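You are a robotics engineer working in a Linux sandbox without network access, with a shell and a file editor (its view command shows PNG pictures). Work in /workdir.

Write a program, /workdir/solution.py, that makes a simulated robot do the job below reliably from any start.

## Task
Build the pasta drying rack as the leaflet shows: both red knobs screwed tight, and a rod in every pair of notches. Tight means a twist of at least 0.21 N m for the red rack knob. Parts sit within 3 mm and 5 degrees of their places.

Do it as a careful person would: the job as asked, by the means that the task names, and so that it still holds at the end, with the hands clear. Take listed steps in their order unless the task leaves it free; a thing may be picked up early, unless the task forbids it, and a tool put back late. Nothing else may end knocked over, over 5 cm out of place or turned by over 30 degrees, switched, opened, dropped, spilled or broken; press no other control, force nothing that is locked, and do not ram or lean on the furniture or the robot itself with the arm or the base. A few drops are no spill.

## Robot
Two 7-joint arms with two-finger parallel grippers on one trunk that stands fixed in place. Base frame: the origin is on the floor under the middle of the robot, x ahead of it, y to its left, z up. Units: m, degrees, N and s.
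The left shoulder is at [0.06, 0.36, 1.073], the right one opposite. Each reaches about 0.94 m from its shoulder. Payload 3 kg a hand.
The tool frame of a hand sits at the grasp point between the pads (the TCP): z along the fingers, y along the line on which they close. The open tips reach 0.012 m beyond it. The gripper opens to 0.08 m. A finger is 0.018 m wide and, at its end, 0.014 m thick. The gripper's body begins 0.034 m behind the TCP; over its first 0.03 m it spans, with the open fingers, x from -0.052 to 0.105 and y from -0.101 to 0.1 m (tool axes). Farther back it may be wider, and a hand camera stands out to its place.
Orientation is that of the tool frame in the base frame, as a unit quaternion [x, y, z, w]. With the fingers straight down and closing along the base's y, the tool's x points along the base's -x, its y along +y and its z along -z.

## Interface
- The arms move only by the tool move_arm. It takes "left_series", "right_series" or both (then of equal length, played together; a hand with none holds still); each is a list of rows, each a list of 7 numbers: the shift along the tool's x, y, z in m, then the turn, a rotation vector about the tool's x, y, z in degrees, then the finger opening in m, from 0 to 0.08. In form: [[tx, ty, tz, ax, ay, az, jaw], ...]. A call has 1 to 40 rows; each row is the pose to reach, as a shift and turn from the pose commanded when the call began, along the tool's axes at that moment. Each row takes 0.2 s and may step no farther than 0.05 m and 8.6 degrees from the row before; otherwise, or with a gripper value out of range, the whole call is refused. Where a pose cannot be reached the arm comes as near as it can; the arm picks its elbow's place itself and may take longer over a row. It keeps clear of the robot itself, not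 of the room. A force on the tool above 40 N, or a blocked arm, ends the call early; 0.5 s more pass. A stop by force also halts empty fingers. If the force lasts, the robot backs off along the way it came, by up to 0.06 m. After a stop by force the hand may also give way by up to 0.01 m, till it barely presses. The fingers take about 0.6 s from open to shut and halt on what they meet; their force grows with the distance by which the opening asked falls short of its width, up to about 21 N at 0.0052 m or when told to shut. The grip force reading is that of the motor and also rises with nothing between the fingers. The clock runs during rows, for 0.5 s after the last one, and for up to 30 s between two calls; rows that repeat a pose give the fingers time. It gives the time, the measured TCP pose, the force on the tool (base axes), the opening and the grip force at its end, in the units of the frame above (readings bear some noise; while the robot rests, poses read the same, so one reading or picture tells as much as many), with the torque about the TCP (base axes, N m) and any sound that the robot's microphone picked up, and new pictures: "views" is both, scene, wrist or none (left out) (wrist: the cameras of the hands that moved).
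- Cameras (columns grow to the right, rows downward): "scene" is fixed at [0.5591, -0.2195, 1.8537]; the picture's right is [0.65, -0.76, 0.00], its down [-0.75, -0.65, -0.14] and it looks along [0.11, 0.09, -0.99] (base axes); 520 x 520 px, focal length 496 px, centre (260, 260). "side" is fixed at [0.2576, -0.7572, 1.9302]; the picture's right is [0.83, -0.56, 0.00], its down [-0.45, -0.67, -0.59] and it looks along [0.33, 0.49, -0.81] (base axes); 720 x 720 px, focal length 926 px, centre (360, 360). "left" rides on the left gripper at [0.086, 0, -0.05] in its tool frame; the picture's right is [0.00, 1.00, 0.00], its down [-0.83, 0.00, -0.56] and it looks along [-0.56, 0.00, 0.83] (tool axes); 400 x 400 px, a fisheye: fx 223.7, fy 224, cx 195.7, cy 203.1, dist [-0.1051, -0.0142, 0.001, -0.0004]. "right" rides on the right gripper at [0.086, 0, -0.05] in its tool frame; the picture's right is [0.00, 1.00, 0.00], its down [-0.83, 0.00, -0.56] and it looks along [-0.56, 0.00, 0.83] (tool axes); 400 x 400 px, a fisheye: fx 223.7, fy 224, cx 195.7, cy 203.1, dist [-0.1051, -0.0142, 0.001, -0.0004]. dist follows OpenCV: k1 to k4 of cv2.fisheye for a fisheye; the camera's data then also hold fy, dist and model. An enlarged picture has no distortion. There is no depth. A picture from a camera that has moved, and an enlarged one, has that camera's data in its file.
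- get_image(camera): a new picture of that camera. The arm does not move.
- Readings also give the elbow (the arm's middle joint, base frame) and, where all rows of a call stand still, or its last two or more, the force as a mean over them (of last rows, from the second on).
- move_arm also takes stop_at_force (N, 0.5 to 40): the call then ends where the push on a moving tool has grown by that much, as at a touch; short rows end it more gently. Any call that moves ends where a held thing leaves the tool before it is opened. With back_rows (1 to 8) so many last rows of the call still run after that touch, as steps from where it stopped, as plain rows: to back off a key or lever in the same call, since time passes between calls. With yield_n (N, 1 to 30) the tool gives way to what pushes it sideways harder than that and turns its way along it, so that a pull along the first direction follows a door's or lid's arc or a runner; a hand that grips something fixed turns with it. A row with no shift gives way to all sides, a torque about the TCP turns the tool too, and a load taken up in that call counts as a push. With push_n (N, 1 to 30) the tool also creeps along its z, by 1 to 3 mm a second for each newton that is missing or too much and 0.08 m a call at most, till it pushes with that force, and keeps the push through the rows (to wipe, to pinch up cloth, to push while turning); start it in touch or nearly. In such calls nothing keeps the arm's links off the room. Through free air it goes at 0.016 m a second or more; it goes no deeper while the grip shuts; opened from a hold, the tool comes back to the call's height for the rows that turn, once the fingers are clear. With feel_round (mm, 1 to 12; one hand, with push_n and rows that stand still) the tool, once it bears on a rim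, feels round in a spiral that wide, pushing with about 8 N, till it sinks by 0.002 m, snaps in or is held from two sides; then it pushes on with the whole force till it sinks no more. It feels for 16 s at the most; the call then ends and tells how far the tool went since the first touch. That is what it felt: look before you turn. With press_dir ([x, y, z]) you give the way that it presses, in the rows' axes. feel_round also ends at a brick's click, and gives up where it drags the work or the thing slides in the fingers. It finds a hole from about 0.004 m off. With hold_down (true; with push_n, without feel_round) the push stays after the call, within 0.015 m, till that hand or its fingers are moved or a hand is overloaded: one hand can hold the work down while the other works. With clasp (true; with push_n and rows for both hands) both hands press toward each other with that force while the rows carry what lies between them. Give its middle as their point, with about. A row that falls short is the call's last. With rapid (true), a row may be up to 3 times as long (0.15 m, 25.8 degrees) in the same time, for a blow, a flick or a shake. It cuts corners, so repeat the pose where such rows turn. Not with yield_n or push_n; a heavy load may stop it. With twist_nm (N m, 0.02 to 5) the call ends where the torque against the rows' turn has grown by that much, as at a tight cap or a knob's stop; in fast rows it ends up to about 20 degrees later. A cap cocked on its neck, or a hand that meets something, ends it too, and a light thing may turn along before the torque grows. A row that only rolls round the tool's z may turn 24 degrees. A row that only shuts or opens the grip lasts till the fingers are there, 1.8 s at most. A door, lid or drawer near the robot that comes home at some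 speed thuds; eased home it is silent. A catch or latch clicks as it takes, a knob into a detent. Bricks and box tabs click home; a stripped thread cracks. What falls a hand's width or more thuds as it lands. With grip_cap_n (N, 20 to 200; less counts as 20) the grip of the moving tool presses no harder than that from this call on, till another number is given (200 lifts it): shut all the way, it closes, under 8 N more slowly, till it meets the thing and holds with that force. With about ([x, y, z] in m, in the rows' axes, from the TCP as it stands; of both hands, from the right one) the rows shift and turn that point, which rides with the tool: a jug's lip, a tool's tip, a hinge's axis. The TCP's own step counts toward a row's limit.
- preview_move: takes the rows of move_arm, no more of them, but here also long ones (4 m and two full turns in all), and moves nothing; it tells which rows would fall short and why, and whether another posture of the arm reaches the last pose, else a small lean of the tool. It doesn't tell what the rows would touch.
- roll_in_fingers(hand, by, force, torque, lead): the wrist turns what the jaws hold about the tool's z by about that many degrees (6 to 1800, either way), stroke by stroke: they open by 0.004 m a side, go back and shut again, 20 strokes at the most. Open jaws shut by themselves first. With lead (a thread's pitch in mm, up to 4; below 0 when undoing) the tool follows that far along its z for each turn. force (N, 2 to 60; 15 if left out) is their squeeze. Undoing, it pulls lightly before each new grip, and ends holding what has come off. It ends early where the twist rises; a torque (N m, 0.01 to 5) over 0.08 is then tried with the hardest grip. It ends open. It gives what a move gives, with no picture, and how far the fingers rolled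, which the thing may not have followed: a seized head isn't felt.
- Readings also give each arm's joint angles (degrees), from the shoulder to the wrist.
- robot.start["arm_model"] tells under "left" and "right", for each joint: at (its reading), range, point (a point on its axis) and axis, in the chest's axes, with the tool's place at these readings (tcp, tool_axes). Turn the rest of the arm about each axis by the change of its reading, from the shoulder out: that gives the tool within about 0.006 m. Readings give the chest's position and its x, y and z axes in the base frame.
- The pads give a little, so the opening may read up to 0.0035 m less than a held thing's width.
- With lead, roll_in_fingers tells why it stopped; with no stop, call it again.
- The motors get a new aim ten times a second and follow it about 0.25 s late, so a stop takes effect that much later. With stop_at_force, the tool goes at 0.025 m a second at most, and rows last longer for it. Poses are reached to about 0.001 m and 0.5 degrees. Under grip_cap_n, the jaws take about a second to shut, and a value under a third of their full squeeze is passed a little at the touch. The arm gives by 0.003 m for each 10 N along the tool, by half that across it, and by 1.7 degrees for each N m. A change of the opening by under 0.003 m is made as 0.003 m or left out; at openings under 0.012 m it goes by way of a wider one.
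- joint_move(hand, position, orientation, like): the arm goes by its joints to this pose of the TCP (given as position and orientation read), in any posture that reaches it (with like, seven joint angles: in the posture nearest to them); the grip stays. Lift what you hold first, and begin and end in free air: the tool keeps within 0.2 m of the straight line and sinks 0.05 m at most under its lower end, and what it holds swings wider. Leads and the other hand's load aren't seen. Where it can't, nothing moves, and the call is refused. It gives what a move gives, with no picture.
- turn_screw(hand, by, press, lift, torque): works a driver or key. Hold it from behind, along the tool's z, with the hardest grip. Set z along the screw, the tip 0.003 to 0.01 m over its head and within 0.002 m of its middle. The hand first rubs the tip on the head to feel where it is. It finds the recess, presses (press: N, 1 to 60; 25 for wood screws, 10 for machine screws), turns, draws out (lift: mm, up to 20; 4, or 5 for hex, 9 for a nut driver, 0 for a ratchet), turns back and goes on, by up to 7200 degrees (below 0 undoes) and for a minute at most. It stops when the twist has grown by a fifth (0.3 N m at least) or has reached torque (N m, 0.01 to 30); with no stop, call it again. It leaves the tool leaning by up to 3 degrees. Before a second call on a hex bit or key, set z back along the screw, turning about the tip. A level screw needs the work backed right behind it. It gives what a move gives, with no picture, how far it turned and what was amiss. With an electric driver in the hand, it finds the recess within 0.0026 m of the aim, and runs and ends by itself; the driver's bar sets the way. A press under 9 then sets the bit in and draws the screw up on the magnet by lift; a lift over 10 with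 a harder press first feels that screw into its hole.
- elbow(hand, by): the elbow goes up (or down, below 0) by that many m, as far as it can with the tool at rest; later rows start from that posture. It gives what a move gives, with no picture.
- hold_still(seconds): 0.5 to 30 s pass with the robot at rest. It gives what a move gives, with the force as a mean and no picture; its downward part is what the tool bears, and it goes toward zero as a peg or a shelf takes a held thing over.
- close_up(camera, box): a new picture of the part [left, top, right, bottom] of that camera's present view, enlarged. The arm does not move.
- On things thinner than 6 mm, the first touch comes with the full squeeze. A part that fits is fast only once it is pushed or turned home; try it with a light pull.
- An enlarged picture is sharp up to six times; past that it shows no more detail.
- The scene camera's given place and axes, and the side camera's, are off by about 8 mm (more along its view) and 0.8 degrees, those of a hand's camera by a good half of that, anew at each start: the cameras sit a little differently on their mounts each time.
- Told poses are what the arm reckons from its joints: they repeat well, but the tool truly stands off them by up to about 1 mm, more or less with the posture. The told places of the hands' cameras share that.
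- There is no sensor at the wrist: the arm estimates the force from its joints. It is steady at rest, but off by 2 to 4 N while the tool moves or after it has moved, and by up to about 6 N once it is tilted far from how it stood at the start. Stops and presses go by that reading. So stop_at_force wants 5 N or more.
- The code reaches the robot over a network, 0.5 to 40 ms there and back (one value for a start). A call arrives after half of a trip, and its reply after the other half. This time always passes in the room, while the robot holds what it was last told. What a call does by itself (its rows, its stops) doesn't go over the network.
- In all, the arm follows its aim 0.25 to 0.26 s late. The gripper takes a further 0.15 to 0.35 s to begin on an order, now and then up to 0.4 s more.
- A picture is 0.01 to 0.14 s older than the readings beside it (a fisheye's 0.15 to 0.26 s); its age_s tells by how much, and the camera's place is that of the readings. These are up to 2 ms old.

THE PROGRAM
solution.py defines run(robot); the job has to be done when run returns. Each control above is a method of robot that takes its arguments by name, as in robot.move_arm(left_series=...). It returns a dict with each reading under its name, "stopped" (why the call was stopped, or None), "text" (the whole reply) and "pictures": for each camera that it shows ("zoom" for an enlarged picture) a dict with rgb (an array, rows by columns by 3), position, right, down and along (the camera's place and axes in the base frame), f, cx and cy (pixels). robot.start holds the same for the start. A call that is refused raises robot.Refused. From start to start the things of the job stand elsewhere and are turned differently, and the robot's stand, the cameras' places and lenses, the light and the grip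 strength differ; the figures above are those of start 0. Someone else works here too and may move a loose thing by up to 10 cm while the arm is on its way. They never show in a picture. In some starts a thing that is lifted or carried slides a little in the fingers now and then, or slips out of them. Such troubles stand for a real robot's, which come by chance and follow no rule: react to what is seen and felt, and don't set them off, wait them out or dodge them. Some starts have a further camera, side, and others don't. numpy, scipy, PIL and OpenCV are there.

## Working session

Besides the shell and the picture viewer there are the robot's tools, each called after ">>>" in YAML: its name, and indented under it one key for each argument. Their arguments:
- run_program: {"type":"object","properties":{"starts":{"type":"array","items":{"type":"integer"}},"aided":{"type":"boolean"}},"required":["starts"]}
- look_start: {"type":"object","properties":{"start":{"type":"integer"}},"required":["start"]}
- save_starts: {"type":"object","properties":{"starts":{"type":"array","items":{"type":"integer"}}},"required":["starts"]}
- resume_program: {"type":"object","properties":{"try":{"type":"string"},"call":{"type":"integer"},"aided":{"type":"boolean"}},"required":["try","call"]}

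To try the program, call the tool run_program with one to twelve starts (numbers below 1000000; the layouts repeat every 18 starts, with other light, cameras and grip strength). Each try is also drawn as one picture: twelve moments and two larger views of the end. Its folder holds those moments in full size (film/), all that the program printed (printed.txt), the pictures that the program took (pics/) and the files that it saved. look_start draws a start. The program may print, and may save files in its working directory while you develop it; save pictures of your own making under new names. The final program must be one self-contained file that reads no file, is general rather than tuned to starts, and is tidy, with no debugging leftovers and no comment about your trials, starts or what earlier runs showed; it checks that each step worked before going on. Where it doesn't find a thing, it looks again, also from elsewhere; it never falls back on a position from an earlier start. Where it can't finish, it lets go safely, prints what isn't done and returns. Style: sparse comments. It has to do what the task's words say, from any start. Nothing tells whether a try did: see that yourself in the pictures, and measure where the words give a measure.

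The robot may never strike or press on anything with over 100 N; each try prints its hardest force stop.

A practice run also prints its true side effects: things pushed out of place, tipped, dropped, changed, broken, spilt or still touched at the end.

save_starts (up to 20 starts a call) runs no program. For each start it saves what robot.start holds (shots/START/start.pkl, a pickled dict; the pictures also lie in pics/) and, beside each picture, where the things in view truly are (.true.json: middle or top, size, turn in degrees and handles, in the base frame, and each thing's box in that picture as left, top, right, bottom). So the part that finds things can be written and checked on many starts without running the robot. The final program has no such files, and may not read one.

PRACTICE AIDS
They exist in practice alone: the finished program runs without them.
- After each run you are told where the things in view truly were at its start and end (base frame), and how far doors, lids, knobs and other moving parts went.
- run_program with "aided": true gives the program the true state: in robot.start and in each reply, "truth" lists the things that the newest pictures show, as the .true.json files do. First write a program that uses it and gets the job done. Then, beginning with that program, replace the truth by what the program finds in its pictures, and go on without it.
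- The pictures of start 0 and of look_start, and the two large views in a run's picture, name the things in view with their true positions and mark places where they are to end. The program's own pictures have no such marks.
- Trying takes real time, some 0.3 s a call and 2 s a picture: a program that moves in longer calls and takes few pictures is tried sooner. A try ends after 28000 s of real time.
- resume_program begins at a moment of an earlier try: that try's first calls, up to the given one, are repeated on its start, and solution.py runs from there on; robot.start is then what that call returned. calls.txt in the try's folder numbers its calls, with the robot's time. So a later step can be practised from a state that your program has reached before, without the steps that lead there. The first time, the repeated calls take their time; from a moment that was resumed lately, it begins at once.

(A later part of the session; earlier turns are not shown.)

```bash
cd /workdir; cat src/g_job.py
```

```text
# ---------------------------------------------------------------- the job

TAPS = sorted(itertools.product(range(-3, 4), range(-2, 3)), key=lambda tap: tap[0] ** 2 + 1.8 * tap[1] ** 2)
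WIDTHS = {UPRIGHT: (0.018, 0.026), RAIL: (0.009, 0.029), KNOB: (0.018, 0.031), ROD: (0.005, 0.012)}
SLIDING = (0.004, 0.0007, 0.004, 0.7, 4, 0.7)
STEADY = (0.001, 0.0005, 0.001, 0.5, 1, 0.5)
PITCH, KNOB_GRIP_Z = 0.001, 0.0185
FIRM, TIGHT = 0.25, 0.35


class Job(Lookout):
    def __init__(self, robot):
        super().__init__(robot)
        self.tight, self.true, self.tows = set(), set(), 0

    def clamp(self, arm, part, hold):
        """Looks once more and grips the part; gives its pose in the tool's frame."""
        shape = part.shape
        arm.opening = OPENING[shape]
        self.travel(arm, hold @ shift(z=-HOVER))
        seen, grasp = self.confirm(arm, part), inverse(hold) @ squared(part).pose
        if shape is KNOB:
            hold = shift(*(seen.middle - part.middle) * (1, 1, 0)) @ hold
        else:
            hold = squared(seen).pose @ inverse(grasp)
        part.put(seen.pose)
        arm.settle(hold @ shift(z=-0.028), 0.02)
        if arm.move(hold, step=0.005, stop_at_force=10):
            self.snags.append(hold)
            raise Setback(f"the fingers met something beside the {shape.name}")
        if not WIDTHS[shape][0] < arm.grip(0) < WIDTHS[shape][1]:
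            raise Setback(f"the fingers missed the {shape.name}")
        return grasp

    def take(self, arm, part, hold):
        arm.grasp, arm.load = self.clamp(arm, part, hold), part.shape
        self.loose.remove(part)
        arm.move(shift(z=0.035) @ arm.tool, step=0.01)

    def check_load(self, arm, views, spread):
        """Measures how the load sits in the fingers."""
        swings = (0, 2.5, -2.5, 5, -5) if arm.load is UPRIGHT else (0,)
        guesses = [Part(arm.load, arm.tool @ turn(y=swing) @ arm.grasp) for swing in swings]
        guesses = slid(arm.carried) if spread is SLIDING else guesses
        held, backed = best_fit(guesses, views, spread, arm.tool, enough=0.79)
        if backed < self.sure(arm.load) - 0.06:
            raise Setback(f"the {arm.load.name} has slipped")
        arm.grasp = inverse(arm.tool) @ held.pose

    def check_target(self, arm, part, views, spread, frame=None):
        """Measures, in the same views as the load, the part that is to take it."""
        seen, backed = fit(part, views, spread, frame, [arm.carried, *self.screens(part)])
        if backed < 0.5:
            raise Setback(f"the {part.shape.name} is not where it was")
        return seen

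    def carry(self, arm, pose):
        """Takes the load to a pose and looks whether it has slid on the way."""
        for _ in range(2):
            self.travel(arm, pose @ inverse(arm.grasp))
            arm.rest()
            view = arm.look_at_load()
            self.check_load(arm, [view], SLIDING)
            if np.linalg.norm(arm.carried.corners - apply(pose, arm.load.corners), axis=1).max() < 0.005:
                break
        return view

    def withdraw(self, arm, opening):
        arm.grip(opening)
        arm.move(arm.tool @ shift(z=-0.02), arm.drawn_in(arm.tool @ shift(z=-HOVER)), step=0.012)

    def release(self, arm):
        part, arm.load = arm.carried, None
        self.loose.append(part)
        self.withdraw(arm, OPENING[part.shape])
        return part

    def insert(self, arm, goal, entry, pitch):
        """Lowers the load into goal; where it meets the rim, entry above goal, it taps round about."""
        frame = turn(z=heading((goal @ inverse(arm.grasp))[:3, 0]))
        for tap in TAPS:
            aim = shift(*apply(frame, (*tap, 0)) * pitch) @ goal
            arm.bring(shift(z=entry + 0.003) @ aim)
            arm.lower(0.009, 6)
            if arm.carried.pose[2, 3] < goal[2, 3] + entry - 0.003:
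                arm.lower(arm.carried.pose[2, 3] - goal[2, 3] + 0.004, 6 if arm.load is KNOB else 10)
                if arm.carried.pose[2, 3] < goal[2, 3] + 0.0025:
                    return
            arm.move(shift(z=goal[2, 3] + entry + 0.003 - arm.carried.pose[2, 3]) @ arm.tool, step=0.005)
        raise Setback(f"the {arm.load.name} does not go home")

    def set_upright(self, arm, place, goal):
        self.carry(arm, shift(z=0.04) @ goal)
        arm.bring(shift(z=0.026) @ goal)
        arm.rest()
        views = [arm.look(arm.carried.corners),
                 arm.look(apply(goal, block((-0.012, -0.012, -0.008), (0.012, 0.012, 0.035))))]
        self.check_load(arm, views, STEADY)
        base = self.check_target(arm, self.base, views, (0.002, 0.002, 0, 0, 0, 0.4))
        self.insert(arm, base.pose @ inverse(self.base.pose) @ goal, -FOOT_Z, 0.0008)
        self.loose.remove(self.release(arm))

    def set_rail(self, arm, place, goal):
        upright = place.beside(UPRIGHT).on(self.base)
        aside = goal[:3, 1] * np.sign(goal[:3, 1] @ (arm.shoulder - goal[:3, 3]))
        views = [self.carry(arm, shift(*0.035 * aside + 0.042 * UP) @ goal)]
        views += [arm.look(apply(arm.carried.pose, block((-0.03, -0.013, 0), (0.03, 0.013, RAIL_Z)))),
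                  arm.look(apply(upright.pose, block((-0.015, -0.015, 0.13), (0.015, 0.015, STUD_Z))))]
        self.check_load(arm, views[:2], STEADY)
        seen = self.check_target(arm, upright, views[::2], (0.001, 0.001, 0.0002, 0.7, 0.7, 2), upright.pose)
        twisted = heading((inverse(upright.pose) @ seen.pose)[:3, 0])
        aim = flat(*apply(seen.pose, (0, 0, TENON_Z))[:2], goal[2, 3], heading(goal[:3, 0]) + twisted)
        arm.bring(shift(z=0.038) @ aim)
        self.insert(arm, aim, TENON_Z - RAIL_SEAT_Z, 0.0008)
        pivot = arm.carried.pose[:3, 3]
        arm.move(shift(*pivot) @ turn(z=-twisted) @ shift(*-pivot) @ arm.tool, angle=2)
        self.loose.remove(self.release(arm))

    def find_stud(self, arm, place, view):
        upright = place.beside(UPRIGHT).on(self.base)
        rail = place.beside(RAIL).on(self.base)
        rail = self.check_target(arm, rail, [view], (0.002, 0.002, 0.0002, 0.3, 0.3, 3))
        upright = Part(UPRIGHT, rail.pose @ turn(z=-90) @ shift(z=-RAIL_SEAT_Z))
        seen, _ = fit(upright, [view], (0.0006, 0.0006, 0, 0, 0, 3), screens=[arm.carried, rail])
        return apply(seen.pose, (0, 0, STUD_Z))

    def set_knob(self, arm, place, goal):
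        self.carry(arm, shift(z=0.032) @ goal)
        view = arm.look(np.vstack([arm.carried.corners, apply(goal, ring(0.02, 0))]))
        self.check_load(arm, [view], STEADY)
        stud, idle = self.find_stud(arm, place, view), [arm.twist]
        self.insert(arm, flat(*stud - 0.006 * UP, heading(goal[:3, 0])), 0.006, 0.0015)
        arm.load = None
        self.filled.append(place)
        self.screw(arm, place, np.r_[stud[:2], goal[2, 3] + KNOB_GRIP_Z], idle)

    def turn_knob(self, arm, axis, angle, step, press=0.0, **options):
        """Turns the hand clockwise about a vertical axis, following the thread."""
        back = inverse(arm.tool)
        rows = [shift(*axis - (press + PITCH * turned / 360) * UP) @ turn(z=-turned) @ shift(*-axis) @ arm.tool
                for turned in np.linspace(0, angle, int(np.ceil(angle / step)) + 1)[1:]]
        return arm.play([untwist(back @ row) for row in rows], **options)

    def regrip_knob(self, arm, axis):
        """Opens the fingers, winds the wrist back and grips again; gives the twists read with empty fingers."""
        arm.grip(0.038)
        back = arm.winding(arm.tool) - 140
        arm.play([(0, 0, 0, 0, 0, angle) for angle in np.linspace(0, back, int(abs(back) // 22) + 2)[1:]])
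        idle = [arm.twist]
        arm.move(hand_pose(axis, arm.mid_yaw(axis) + 140))
        idle.append(arm.twist)
        if not WIDTHS[KNOB][0] < arm.grip(0) < WIDTHS[KNOB][1]:
            raise Setback("the fingers missed the knob")
        return idle

    def screw(self, arm, place, axis, idle):
        """Turns the gripped knob down stroke by stroke, and then in small steps until it is tight."""
        turned, twists = 0, []
        while turned < 3600:
            before = arm.winding(arm.tool)
            met = self.turn_knob(arm, axis, min(275, before + 125), 7, 0.001 if turned < 400 else 0.0003, twist_nm=0.25)
            idle += [] if met else [arm.twist]
            for step in range(9 if met else 0):
                self.turn_knob(arm, axis, 2.5, 2.5)
                arm.rest()
                twists.append(arm.twist - np.median(idle))
                if sum(twist > FIRM for twist in twists) >= 5 or step and min(twists[-2:]) > TIGHT:
                    arm.grip(0.038)
                    arm.move(shift(z=0.05) @ arm.tool, step=0.012)
                    return self.check_knob(arm, place)
                if step and max(twists[-2:]) < 0.12:
                    break
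            turned += max(60, before - arm.winding(arm.tool))
            if arm.winding(arm.tool) < -100 or met and max(twists[-2:]) > 0.12:
                idle += self.regrip_knob(arm, axis)
        raise Setback("the knob does not get tight")

    def check_knob(self, arm, place):
        """A knob that is tight has to sit down on its rail."""
        arm.rest()
        knob = place.on(self.base)
        view = arm.look(np.vstack([knob.corners, apply(knob.pose, ring(0.04, 0))]))
        rail = self.sight(place.beside(RAIL), [view], (0.003, 0.003, 0.0002, 0.3, 0.3, 4))
        if not rail:
            raise Setback("the rail is not where it was")
        knob = Part(KNOB, rail.pose @ shift(z=RAIL_Z))
        seen, backed = fit(knob, [view], (0.0004, 0.0004, 0.003, 0, 0, 0))
        if backed < 0.5 or seen.pose[2, 3] > knob.pose[2, 3] + 0.002:
            raise Setback("the knob does not sit on its rail")
        self.tight.add(place)

    def tighten(self, place):
        """Goes on with a knob that is already on its stud."""
        knob = place.on(self.base)
        arm = self.arms_for(knob)[0]
        arm.opening = 0.038
        self.travel(arm, hand_pose(knob.middle + 0.06 * UP, arm.mid_yaw(knob.middle) + 60))
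        arm.rest()
        view = arm.look(np.vstack([knob.corners, apply(knob.pose, ring(0.04, 0.01))]))
        seen, backed = fit(Part(KNOB, shift(z=0.003) @ knob.pose), [view], (0.001, 0.001, 0.004, 0, 0, 0))
        if backed < 0.5:
            raise Setback("the knob is not on its stud")
        axis = np.r_[seen.pose[:2, 3], knob.pose[2, 3] + KNOB_GRIP_Z]
        if arm.move(hand_pose(axis, arm.mid_yaw(axis) + 60), step=0.005, stop_at_force=8):
            raise Setback("the fingers met something beside the knob")
        self.screw(arm, place, axis, self.regrip_knob(arm, axis))

    def square(self, place):
        """Turns a rail, which the tightening has twisted along, back across the base."""
        rail = place.on(self.base)
        things = [thing for thing in self.things() if apart(thing.pose, rail.pose) > 0.001]
        options = [(self.strain(arm, hold, OPENING[RAIL], things, rail) + effort, arm, hold) for arm in self.arms
                   for along, effort in [(-0.069, 0), (0.069, 0), (-0.043, 0.5), (0.043, 0.5)] for spin in (0, 180)
                   for hold in [rail.pose @ hand_pose((along, 0, RAIL_Z), spin)]]
        strain, arm, hold = min(options, key=lambda option: option[0])
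        grasp, aim = inverse(rail.pose) @ hold, 0.0
        for number in range(5):
            seen = self.sight(place, [self.rack_view(arm)], (0.002, 0.002, 0.0005, 0.5, 0.5, 4))
            if not seen:
                raise Setback("the rail is not where it was")
            error = wrap(heading(seen.pose[:3, 0]) - heading(place.on(self.base).pose[:3, 0]), 180)
            if abs(error) < 0.5 + 0.2 * number or strain == np.inf or number == 4:
                break
            aim = np.clip(aim - error, -3, 3) if number else 0.0
            arm.opening = OPENING[RAIL]
            self.travel(arm, shift(z=0.04) @ seen.pose @ grasp)
            if arm.move(seen.pose @ grasp, step=0.005, stop_at_force=8):
                raise Setback("the fingers met something beside the rail")
            arm.grip(0)
            arm.move(seen.pose @ turn(z=aim - error) @ grasp, step=0.002, angle=1.5, stop_at_force=12)
            arm.grip(OPENING[RAIL])
            arm.move(shift(z=0.04) @ arm.tool, step=0.012)
        self.true.add(place)

    def measure_rails(self, arm):
        view = self.rack_view(arm)
        self.rails = [self.sight(place, [view]) for place in PLACES if place.shape is RAIL]
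        if not all(self.rails):
            raise Setback("a rail is not where it was")
        return view

    def set_rod(self, arm, place, goal):
        goal = self.notches(place) @ inverse(place.on(self.base).pose) @ goal
        view = self.carry(arm, shift(z=0.03) @ goal)
        rail = min(self.rails, key=lambda one: np.linalg.norm(one.middle - view.eye))
        notch = apply(rail.pose, (place.offset[1, 3], 0, ROD_Z))
        views = [view, arm.look(notch + block((-0.025, -0.025, -0.01), (0.025, 0.025, 0.03)))]
        self.check_load(arm, views, STEADY)
        seen = self.check_target(arm, rail, views, (0.0015, 0.0015, 0.001, 0.3, 0.3, 0.3), shift(*notch))
        goal = shift(*apply(seen.pose, (place.offset[1, 3], 0, ROD_Z)) - notch) @ goal
        arm.bring(shift(z=0.012) @ goal)
        arm.lower(0.012, 6)
        rod = self.release(arm)
        if not self.in_notches(place, [self.measure_rails(arm)]):
            raise Setback("a rod missed its notches")
        self.loose.remove(rod)

    def mount(self, place):
        """Fills a place with the handiest loose part; tells whether there was one."""
        parts = [part for part in self.loose if part.shape is place.shape]
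        for part in sorted(parts, key=lambda one: (self.stored(one), -round(one.middle[2] / 0.03), one.middle[0])):
            plan = self.plan_mounting(part, place)
            if plan:
                arm, hold, goal = plan
                if place.shape is ROD and not self.rails:
                    self.measure_rails(arm)
                self.take(arm, part, hold)
                {UPRIGHT: self.set_upright, RAIL: self.set_rail, KNOB: self.set_knob, ROD: self.set_rod}[part.shape](
                    arm, place, goal)
                if place not in self.filled:
                    self.filled.append(place)
                return True
        return False

    def put_down(self, arm, pose):
        self.travel(arm, shift(z=0.035) @ pose @ inverse(arm.grasp))
        arm.rest()
        with contextlib.suppress(Setback):
            self.check_load(arm, [arm.look_at_load()], SLIDING)
            arm.bring(shift(z=0.02) @ pose)
        lowest = min(arm.carried.lowest, arm.body(arm.tool, OPENING[arm.load])[:, 2].min() - 0.0015)
        arm.lower(lowest - self.table, 6)
        part = self.release(arm)
        part.put(resting(part.shape, evened(part.pose) @ part.pose, *part.middle[:2], self.table).pose)
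        return part

    def set_aside(self, part):
        """Takes a part to a bare spot, turning a knob over on the way; tells whether there was a way to."""
        self.awkward.append(part.pose)
        plan = None if part.standing else self.plan_set_down(part)
        if plan:
            arm, hold, pose = plan
            self.take(arm, part, hold)
            part = self.put_down(arm, pose)
            self.follow(part)
        return bool(plan)

    def follow(self, part):
        """Sees how a part has come to lie."""
        self.examine(part)
        if part not in self.loose:
            raise Setback(f"the {part.shape.name} is not where it was expected")

    def slide(self, part):
        """Slides a part with the fingertips on its top; tells whether there was a useful way to."""
        plan = self.plan_slide(part)
        if not plan:
            return False
        arm, tool, step = plan
        arm.opening = 0.036
        self.travel(arm, arm.drawn_in(shift(z=0.04) @ tool @ shift(z=-0.03)))
        seen = self.confirm(arm, part)
        arm.grip(0)
        arm.move(shift(*seen.middle - part.middle + 0.006 * UP) @ tool)
        if not arm.lower(0.012, 6):
            raise Setback(f"the fingers missed the {part.shape.name}")
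        arm.move(*[arm.tool] * 4, shift(*step) @ arm.tool, step=0.003, push_n=7, press_dir=(-tool[2, :3]).tolist())
        arm.move(shift(z=0.04) @ arm.tool, step=0.01)
        part.put(shift(*step) @ seen.pose)
        self.follow(part)
        return True

    def tip(self, rail):
        """Tips a rail over toward its foot; tells whether there was room to."""
        plan = self.plan_tip(rail, self.things(rail))
        if not plan:
            return False
        arm, poses, fallen = plan
        arm.opening = 0.016
        self.travel(arm, shift(z=HOVER) @ poses[0])
        change = shift(*(self.confirm(arm, rail).middle - rail.middle) * (1, 1, 0))
        poses = [change @ pose for pose in poses]
        arm.move(shift(z=0.03) @ poses[0])
        if arm.move(poses[0], step=0.005, stop_at_force=8) or arm.move(*poses[1:], stop_at_force=12):
            raise Setback("the rail does not tip")
        arm.move(shift(z=0.05) @ arm.tool)
        rail.put(change @ fallen)
        self.follow(rail)
        return True

    def roll(self, rail):
        """Rolls an upturned rail onto its side; tells whether there was a way to."""
        plan = self.plan_roll(rail)
        if plan:
            arm, hold, pose = plan
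            self.take(arm, rail, hold)
            self.carry(arm, shift(z=0.03) @ pose)
            arm.bring(shift(z=0.002) @ pose)
            arm.load = None
            arm.grip(0.065)
            arm.move(shift(z=0.05) @ arm.tool, step=0.012)
            x, y = pose[:2, 3] - 0.01 * unit(pose[:2, 2])
            self.loose.append(resting(RAIL, turn(z=heading(pose[:3, 0])), x, y, self.table))
            self.follow(self.loose[-1])
        return bool(plan)

    def right_up(self, part):
        """Takes a step toward getting a rail or knob the right way up; tells whether there was one."""
        steps = [] if part.shape is KNOB else [self.tip if part.tilt < 135 else self.roll, self.slide]
        return any(step(part) for step in [*steps, self.set_aside])

    def tow(self):
        """Moves the base, by an upright that stands in it, to where it is handy; tells whether there was a way to."""
        plan = self.plan_tow()
        if plan:
            arm, upright, hold, steps = plan
            self.tows, self.rails = self.tows + 1, None
            self.clamp(arm, upright, hold)
            link = inverse(self.base.pose) @ arm.tool
            arm.move(*[step @ link for step in steps], step=0.004, angle=2, stop_at_force=28)
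            towed = arm.tool @ inverse(link)
            self.base = Part(BASE, flat(*towed[:2, 3], self.base.pose[2, 3], heading(towed[:3, 0])))
            self.withdraw(arm, OPENING[UPRIGHT])
            self.measure_base(arm)
        return bool(plan)

    def crowded(self, part):
        """Whether the rack will be in the way of the hand that takes this part."""
        things = self.things(part) + [place.on(self.base) for place in PLACES[:6] if place not in self.filled]
        return self.ease(part, things) > self.ease(part, self.things(part)) + 2.5

    def advance(self):
        """Does the next step; tells whether there was one."""
        if any(self.right_up(part) for part in self.loose if part.shape in (RAIL, KNOB) and part.tilt > 40):
            return True
        unhandy = self.tows < 6 and TowPlanner(self).lacking
        if unhandy and (self.tow() if self.filled else self.fill(self.order(UPRIGHT)[-1])):
            return True
        for part in self.loose:
            if part.shape in (RAIL, KNOB) and len(self.filled) < 2 and self.crowded(part) and self.set_aside(part):
                return True
        for place in self.filled:
            if place.shape is KNOB and place not in self.tight:
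                self.tighten(place)
                return True
        for shape in UPRIGHT, RAIL, KNOB, ROD:
            askew = [place for place in self.filled if place.shape is RAIL and place not in self.true]
            if shape is ROD and askew:
                self.square(askew[0])
                return True
            for place in self.order(shape):
                return self.fill(place)
        return False

    def order(self, shape):
        """The empty places for a shape, the farthest first; the rods go on from the end at which they began."""
        shoulder, begun = self.usual(shape).shoulder, round(sum(place.offset[1, 3] for place in self.filled), 3)
        away = np.sign(begun or self.base.pose[:3, 1] @ (self.base.middle - shoulder))
        empty = {place: (away * place.offset[1, 3], np.linalg.norm(place.on(self.base).middle - shoulder))
                 for place in PLACES if place.shape is shape and place not in self.filled}
        return sorted(empty, key=empty.get, reverse=True)

    def fill(self, place):
        """Fills a place, or else makes a part ready for it."""
        shape = place.shape
        parts = [part for part in self.loose if part.shape is shape]
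        if (self.mount(place) or any(map(self.set_aside, itertools.chain(self.blockers(parts), parts)))
                or any(map(self.slide, parts))):
            return True
        if self.missing(shape):
            raise Setback(f"one {shape.name} was not found")
        knobs = [part for part in self.loose if part.shape is KNOB and part not in parts]
        if knobs and self.doubt:
            self.set_aside(knobs[RANDOM.integers(len(knobs))])
        raise Setback(f"no {shape.name} can be taken")

    def let_go(self):
        """Frees both hands, setting down what they carry."""
        for arm in self.arms:
            if arm.load and arm.gap < WIDTHS[arm.load][0]:
                arm.load = None
            if arm.load:
                arm.move(arm.drawn_in(shift(z=0.035) @ arm.tool), step=0.01)
                held, things = arm.carried, self.things() + [place.on(self.base) for place in PLACES]
                spots = self.free_spots(arm, held, things)
                for _, pose in self.set_downs(arm, held, arm.grasp, spots, things, {}):
                    if self.strain(arm, pose @ inverse(arm.grasp), OPENING[arm.load], things) < np.inf:
                        self.put_down(arm, pose)
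                        break
            elif arm.tool[2, 3] < arm.home[2, 3] - 0.05:
                arm.grip(min(0.08, max(0.015, arm.gap + 0.01 * (arm.opening == 0))))
                arm.move(arm.drawn_in(arm.tool @ shift(z=-0.04)), step=0.01)

    def park(self):
        for arm in self.arms:
            self.travel(arm, arm.home)

    def undone(self):
        empty = [place.shape.name for place in PLACES if place not in self.filled]
        report = [f"{empty.count(name)} x {name} not in place" for name in dict.fromkeys(empty)]
        return report + ["a knob is not tight" for place in set(self.filled) - self.tight if place.shape is KNOB]

    def build(self):
        for arm in self.arms:
            arm.move(arm.drawn_in(shift(z=max(0, arm.home[2, 3] - arm.tool[2, 3])) @ arm.tool))
        for _ in range(20):
            try:
                self.let_go()
                self.review()
                for _ in range(60):
                    if not self.advance():
                        self.inspect_rack()
                        if not self.undone():
                            return
            except Setback as setback:
                print(f"setback: {setback}")
                self.doubt, self.rails = self.doubt + 0.3, None
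                self.tight &= set(self.filled)


def run(robot):
    job = Job(robot)
    job.build()
    for step in job.let_go, job.park:
        try:
            step()
        except Setback as setback:
            print(f"setback: {setback}")
    print("not done: " + "; ".join(job.undone()) if job.undone() else "the rack is built")
```

```bash
cd /workdir; cat src/f_look.py
```

```text
# ---------------------------------------------------------------- keeping track of the parts

SWEEP_X, SWEEP_Z = 0.73, 1.13
SWEEP_Y = {"right": (-0.55, -0.35, -0.15), "left": (0.02, 0.22, 0.42, 0.62)}
KNOB_CONE_TILT = 66.4
LYING = (0.0035, 0.0035, 0.0007, 0.5, 0.5, 2.5)
LEANING = (0.005, 0.005, 0.008, 4, 4, 3)
SURE = {UPRIGHT: 0.6, RAIL: 0.64, KNOB: 0.8, ROD: 0.72}


def attitudes(shape, yaw):
    """The ways in which a part can lie."""
    if shape is KNOB:
        return [turn(), turn(x=180)] + [turn(z=spin) @ turn(y=90) for spin in range(0, 360, 30)] + [
            turn(z=spin) @ turn(y=KNOB_CONE_TILT) for spin in range(0, 360, 30)]
    if shape is RAIL:
        return [turn(z=yaw) @ turn(x=roll) for roll in (0, 90, -90, 180)]
    return [turn(z=yaw + spin) @ turn(y=90) for spin in ((0,) if shape is ROD else (0, 180))]


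def clashes(part, others):
    """Whether a part would lie inside one of the others."""
    core = apply(part.pose, part.shape.middle + np.outer(np.linspace(-0.4, 0.4, 25), np.where(
        part.shape.high - part.shape.low > 0.1, part.shape.high - part.shape.low, 0)))
    return any((other.distance(core) < 0).mean() > 0.2 for other in others)


class Lookout(Bench):
    def __init__(self, robot):
        super().__init__(robot)
        self.calibrated, self.phantoms, self.rails, self.clutter = False, [], None, 0.0

    def sweep(self):
        """Wide views of the whole table from above, as (arm, view); each sweep looks from other points."""
        views = []
        for arm in self.right, self.left:
            arm.opening = 0.08
            for y in SWEEP_Y[arm.side]:
                eye = (SWEEP_X, y, SWEEP_Z) + min(1, self.doubt) * RANDOM.uniform((-0.03, -0.04, 0), (0.03, 0.04, 0.02))
                self.travel(arm, arm.vantage(eye, 0, arm.bearing(eye) - 172 * arm.sign, -34))
                arm.rest()
                views.append((arm, arm.look()))
        return views

    def find_slab(self, survey, shape, known=None, screens=(), rise=0.0005):
        if known:
            seen, backed = best_fit([known], survey.views, (0.002, 0.002, rise, 0, 0, 1), screens=screens)
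            if backed > 0.6:
                return seen
        z, (length, width, _) = survey.table - shape.low[2], shape.high - shape.low
        slides = np.vstack([np.zeros(3), ring(0.022, 0, 4)]) if shape is BOARD else np.zeros((1, 3))
        changes = [flat(*slide, spin) for spin in ((0,) if shape is BASE else (0, 90)) for slide in slides]
        others = [other for other in self.slabs if shape is not BASE and other.shape is not shape]
        groups = [[known]] if known else []
        groups += [[Part(shape, flat(x, y, z, yaw) @ change) for change in changes]
                   for x, y, yaw in survey.bars(shape.colour, z, length, width, 4)
                   if all(other.range_of(x, y) > 0.05 for other in others)][:3]
        spread = 0.006, 0.006, rise, 0, 0, 3
        fits = [best_fit(group, survey.views, spread, screens=screens, enough=0.8) for group in groups]
        slab, backed = max(fits, key=lambda found: found[1] * (0.5 + survey.likeness(found[0])), default=(None, 0))
        if backed < 0.35:
            raise Setback(f"the {shape.name} was not found")
        return Part(shape, slab.pose @ turn(z=180)) if known and slab.pose[:3, 0] @ known.pose[:3, 0] < 0 else slab

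    def views_round_base(self, arm):
        middle, views = self.base.pose[:3, 3], []
        for yaw, lean in (-180, -36), (-90, 0), (0, 10):
            tool = arm.vantage(middle, 0.36, arm.bearing(middle) + arm.sign * yaw, lean)
            tool[2, 3] = max(tool[2, 3], middle[2] + 0.24)
            self.travel(arm, arm.drawn_in(tool))
            arm.rest()
            views.append(arm.look(self.base.corners, 12))
        return views

    def calibrate(self, arm, views, sweep, rise):
        """Finds how the hand's camera truly sits."""
        mount, pose, worst = solve_mount(self.base, views, [view for one, view in sweep if one is arm], arm.mount, rise)
        if worst > 0.002:
            raise Setback("the views of the base do not agree")
        arm.mount, self.base, self.table = mount, Part(BASE, pose), pose[2, 3] + BASE.low[2]

    def feel_height(self):
        """Touches the base's top, and corrects all heights by what is felt."""
        spots = [apply(self.base.pose, (x, y, 0.012)) for x in (-0.05, 0, 0.05) for y in (-0.03, 0.03)]
        things = self.things(self.base)
        options = [(self.strain(arm, hand_pose(spot, yaw), 0.012, things), arm, hand_pose(spot, yaw))
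                   for arm in self.arms for spot in spots for yaw in range(0, 360, 45)]
        strain, arm, tool = min(options, key=lambda option: option[0])
        if strain == np.inf:
            return
        arm.opening = 0.012
        self.travel(arm, shift(z=0.02) @ tool)
        arm.move(shift(z=0.008) @ tool)
        touched = arm.move(shift(z=-0.008) @ tool, step=0.002, stop_at_force=6)
        error = arm.tool[2, 3] - tool[2, 3]
        arm.move(shift(z=0.04) @ tool)
        if not touched or abs(error) > 0.007:
            raise Setback("the base is not where it was seen")
        self.table += error
        for thing in self.slabs + self.loose:
            thing.put(shift(z=error) @ thing.pose)

    def review(self):
        """Looks over the whole table and finds every part anew."""
        hints, sweep = self.loose, self.sweep()
        views, sights = [view for _, view in sweep], {}
        if not self.calibrated:
            self.base = self.find_slab(Survey(views, table_height(views) - 0.01), BASE, rise=0.012)
            for arm in self.right, self.left:
                sights[arm] = self.views_round_base(arm)
                self.calibrate(arm, sights[arm], sweep, 0.01)
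            for arm, view in sweep:
                view.camera = view.tool @ arm.mount
        survey = Survey(views, self.table)
        self.base = self.find_slab(survey, BASE, self.base, self.rack)
        self.tray = self.find_slab(survey, TRAY, self.tray, hints)
        self.board = self.find_slab(survey, BOARD, self.board, hints)
        self.brink = survey.brink(self.slabs)
        if self.calibrated:
            view, strays = self.inspect_rack()
            survey, hints = Survey([*views, view], self.table, self.clutter), hints + strays
        self.loose = []
        unclear = self.find_parts(survey.without(self.rack), hints, LYING)
        self.ground = survey.without(self.rack).ground(self.things(), self.brink)
        if not self.calibrated:
            self.clutter = survey.without(self.things()).patches()
            self.feel_height()
            for arm in self.arms:
                self.calibrate(arm, sights[arm], sweep, 0)
            self.calibrated = True
        for number in range(4):
            for part in unclear:
                self.examine(part)
            unclear = self.find_parts(survey.without(self.rack + self.loose), hints, LEANING) if number < 3 else []

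    def missing(self, shape):
        return sum(place.shape is shape for place in PLACES) - sum(thing.shape is shape for thing in self.things())

    def ways_to_lie(self, shape, x, y, yaw, floor, *without):
        flats = [resting(shape, attitude, x, y, floor) for attitude in attitudes(shape, yaw)]
        leaning = [self.laid(part, *without) for part in flats]
        return flats + [one for one, part in zip(leaning, flats) if apart(one.pose, part.pose) > 0.002]

    def guesses(self, shape, survey, thorough):
        """Groups of poses in which a part of this shape may be, the likeliest group first."""
        if shape is UPRIGHT:
            for flip, (x, y) in itertools.product((0, 180), BOARD_HOLES):
                yield [Part(shape, self.board.pose @ turn(z=flip) @ shift(x, y, 0.0075))]
            holes = [self.board.pose @ shift(x, y) for x, y in BOARD_HOLES]
            holes += [place.on(self.base).pose for place in PLACES[:2] if place not in self.filled]
            for hole in holes:
                yield [Part(shape, hole @ turn(*lean) @ shift(z=0.009)) for lean in ring(10, 0, 8)]
            for x, y, _ in survey.posts(4):
                yield [resting(shape, turn(z=yaw), x, y, self.floor(x, y)) for yaw in (0, 30, 60)]
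        length, width, height = {UPRIGHT: (0.17, 0.022, 0.025), RAIL: (0.244, 0.026, 0.028),
                                 KNOB: (0.024, 0.024, 0.025), ROD: (0.233, 0.01, 0.02)}[shape]
        for x, y, yaw in survey.bars(shape.colour, self.table + height, length, width, self.missing(shape) + 5):
            floor = self.floor(x, y) + (0.0085 if shape is ROD and self.floor(x, y) == self.tray.pose[2, 3] else 0)
            group = self.ways_to_lie(shape, x, y, yaw, floor)
            yield (group if thorough else group[:len(attitudes(shape, yaw))])[::3 if shape is KNOB else 1]
        if shape.colour == "wood" and thorough:
            spots = survey.bars("raised wood", self.base.pose[2, 3] + 0.7 * width, length, width, 12)
            for x, y, yaw in [spot for spot in spots if self.base.range_of(*spot[:2]) < 0.1][:3]:
                yield self.ways_to_lie(shape, x, y, yaw, self.floor(x, y))
        if shape is ROD and thorough and self.filled:
            z = self.base.pose[2, 3] + RAIL_SEAT_Z + RAIL_Z
            for x, y, yaw in survey.bars(shape.colour, z + 0.005, length, width, 8):
                if self.base.range_of(x, y) < 0.06:
                    yield self.ways_to_lie(shape, x, y, yaw, z - 0.006)

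    def find_parts(self, survey, hints, spread):
        """Adds the missing parts that the wide views bear out; gives those that need a closer look."""
        return [part for shape in (UPRIGHT, ROD, RAIL, KNOB) if self.missing(shape)
                for part in self.find(shape, survey, [hint for hint in hints if hint.shape is shape], spread)]

    def find(self, shape, survey, hints, spread):
        found, thorough = [], spread is LEANING
        for group in itertools.chain([[hint] for hint in hints], self.guesses(shape, survey, thorough)):
            if sum(worth > 0.65 for worth, _ in found) >= self.missing(shape):
                break
            leaning = 5 < group[0].tilt < 45
            part, backed = best_fit(group, survey.views, LEANING if leaning else spread, screens=self.screens(group[0]))
            worth = backed * min(1, 0.3 + survey.likeness(part))
            worth *= 0.6 if read_plan(self.brink, part.middle[None])[0] < 0.02 else 1
            rivals = [one for one in found if clashes(part, [one[1]])]
            least = 0 if thorough and worth > 0.5 else 0.25 if thorough else 0.35 if part.standing else 0.48
            worth *= 0.7 ** sum(other.shape is shape and clashes(part, [other]) for other in self.phantoms)
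            if worth > least and not clashes(part, self.things()) and all(worth > other for other, _ in rivals):
                found = [one for one in found if one not in rivals] + [(worth, part)]
        found = sorted(found, key=lambda one: -one[0])[:self.missing(shape)]
        for _, part in found:
            self.loose.append(part)
            if shape is UPRIGHT and self.stored(part):
                flipped = apply(inverse(self.board.pose), part.middle)[1] * BOARD_HOLES[0][1] < 0
                self.board.put(self.board.pose @ turn(z=180 * flipped))
        return [part for worth, part in found if worth < (0.68 if shape is UPRIGHT else 0.55) or thorough
                or not self.stored(part)]

    def stored(self, part):
        """Whether this is an upright that stands in the board, or a rod that lies straight on the tray."""
        if part.shape is ROD:
            ends = apply(shift(z=-0.016) @ inverse(self.tray.pose) @ part.pose, [(0, 0, -0.1), (0, 0, 0.1)])
            straight = abs(ends[0, 0] - ends[1, 0]) < 0.006
            return straight and (np.abs(np.abs(ends) - (0, 0.1, 0)) < (0.115, 0.012, 0.003)).all()
        return part.shape is UPRIGHT and part.tilt < 4 and self.board.distance(part.corners).min() < -0.004

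    def view_of(self, part, distance, leans=(0, -17, -34), arm=None, earlier=()):
        arm = arm or self.arms_for(part)[0]
        arm.opening = 0.08
        self.travel(arm, self.viewpoint(arm, part, distance, leans, earlier))
        arm.rest()
        return arm.look(part.corners, 18)

    def sure(self, shape):
        """The backing that a close view gives to a part that truly is there."""
        return SURE[shape] - 0.03 * min(self.doubt, 3)

    def identify(self, part, views):
        """The way of lying that close views bear out best, and its backing."""
        shape, screens, seen = part.shape, self.screens(part), part
        if part.standing:
            return best_fit([part], views, (0.0035, 0.0035, 0.001, 1.5, 1.5, 2.5), screens=screens)
        spread = (0.002, 0.002, 0.0007, 2, 2, 10) if shape is KNOB else (0.004, 0.004, 0.004, 6, 3, 2)
        for _ in range(2):
            (x, y, _), yaw = seen.middle, heading(level(seen)[:3, 0])
            guesses = slid(seen) + self.ways_to_lie(shape, x, y, yaw, self.floor(x, y), part)
            seen, backed = best_fit(guesses, views, spread, None if shape is KNOB else level, screens, enough=0.9)
        if shape is KNOB and backed < self.sure(KNOB) and len(views) > 1:
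            leaning = [shift(*seen.middle) @ turn(z=spin) @ turn(y=tilt) @ shift(*-KNOB.middle)
                       for tilt in (30, 60, 120, 150) for spin in range(0, 360, 45)]
            guesses = [seen] + [Part(KNOB, pose) for pose in leaning]
            return best_fit(guesses, views, (0.003, 0.003, 0.005, 15, 15, 15), screens=screens, enough=0.88)
        return seen, backed

    def examine(self, part):
        """Looks at a loose part from two sides to tell how it lies; forgets it if it is not there."""
        views, knob = [], part.shape is KNOB
        distance, leans = (0.18, (0, -17)) if knob else (0.27, (-17, 0, -34))
        for _ in range(2):
            try:
                views.append(self.view_of(part, distance, leans, earlier=views))
            except OutOfSight:
                return self.forget(part)
            if knob and len(views) == 1:
                part.put(shift(*red_middle(views[0], part.middle) - part.middle) @ part.pose)
            seen, backed = self.identify(part, views)
            part.put(seen.pose)
            if backed < 0.42 or knob and backed > 0.9:
                break
        if backed < self.sure(part.shape) or clashes(part, self.things(part)):
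            self.forget(part)

    def forget(self, part):
        self.loose.remove(part)
        self.phantoms.append(part)

    def confirm(self, arm, part):
        """A last look, from where the hand stands, at a part that it is about to touch."""
        arm.rest()
        points = apply(part.pose, part.shape.cover)
        ranges = np.linalg.norm(points - arm.tool[:3, 3], axis=1)
        view = arm.look(points[ranges < ranges.min() + (0.05 if part.shape is RAIL else 0.15)], 16)
        seen, backed = best_fit([part], [view], LYING, screens=self.screens(part))
        if backed < self.sure(part.shape) or apart(seen.pose, part.pose) > 0.009:
            self.phantoms.append(part)
            raise Setback(f"the {part.shape.name} is not where it was")
        return seen

    def measure_base(self, arm):
        """Finds the base after a tow, in which it lags behind the hand."""
        view = self.view_of(self.base, 0.36, (-34, -17), arm)
        guesses = [Part(BASE, self.base.pose @ turn(z=lag)) for lag in (0, 5, -5)]
        seen, backed = best_fit(guesses, [view], (0.01, 0.01, 0, 0, 0, 5), screens=self.rack + self.loose, enough=0.8)
        if backed < 0.55:
            raise Setback("the base is not where it was expected")
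        self.base = seen

    def rack_view(self, arm):
        """A view of the whole rack from above; it also tells where the base is."""
        top = Part(BASE, self.base.pose @ shift(z=RAIL_SEAT_Z + 0.03))
        arm.opening = 0.08
        self.travel(arm, self.viewpoint(arm, top, 0.27, (-34,)))
        arm.rest()
        view = arm.look()
        seen, backed = fit(self.base, [view], (0.003, 0.003, 0, 0, 0, 1.5), screens=self.rack)
        if backed < 0.45:
            raise Setback("the base is not where it was")
        self.base = seen
        return view

    def sight(self, place, views, spread=(0.003, 0.003, 0.0005, 0.5, 0.5, 2), least=0.55):
        """The part at a place as the views show it, or None."""
        part = place.on(self.base)
        seen, backed = best_fit([part], views, spread, screens=self.screens(part))
        return seen if backed > least else None

    def notches(self, place):
        """The pose of a rod that lies in this place's notches, as the rails were last seen."""
        one, other = (apply(rail.pose, (place.offset[1, 3], 0, ROD_Z)) for rail in self.rails)
        return flat(*(one + other) / 2, heading(other - one)) @ turn(y=90)

    def in_notches(self, place, views):
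        ideal = Part(ROD, self.notches(place))
        seen, backed = best_fit([ideal], views, (0.002, 0.002, 0.0005, 0.3, 0.3, 1), screens=self.screens(ideal))
        ends = apply(inverse(level(ideal)) @ level(seen), [(-HOLE_X, 0, 0), (HOLE_X, 0, 0)])
        return backed > 0.58 and np.abs(ends[:, 1]).max() < 0.0025 and abs(ends[:, 0].mean()) < 0.003

    def inspect_rack(self):
        """Finds out which places are filled; gives the view from above and the parts that are only near a place."""
        views = [self.rack_view(self.left)]
        views.append(self.view_of(Part(BASE, self.base.pose @ shift(z=0.1)), 0.36, (0, -17), self.left))
        seated, strays = {}, []
        for place in PLACES:
            shape, self.rails = place.shape, [seen for one, seen in seated.items() if one.shape is RAIL]
            if shape is KNOB and place.beside(RAIL) not in seated or shape is ROD and len(self.rails) < 2:
                continue
            if shape is ROD and self.in_notches(place, views):
                seated[place] = None
                continue
            least = 0.62 if shape is KNOB else 0.4 if shape is UPRIGHT and place in self.filled else 0.55
            seen = self.sight(place, views, (0.003, 0.003, 0.005, 1.5, 1.5, 2), least)
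            error = seen and np.abs(seen.middle - place.on(self.base).middle)
            if seen and shape is not ROD and error[:2].max() < 0.01 and error[2] < (0.016 if shape is KNOB else 0.004):
                # A rail may hide the upright that bears it.
                seated[place.beside(UPRIGHT)], seated[place] = None, seen
            elif seen:
                strays.append(seen)
        self.filled, self.rails = list(seated), None
        return views[0], strays
```

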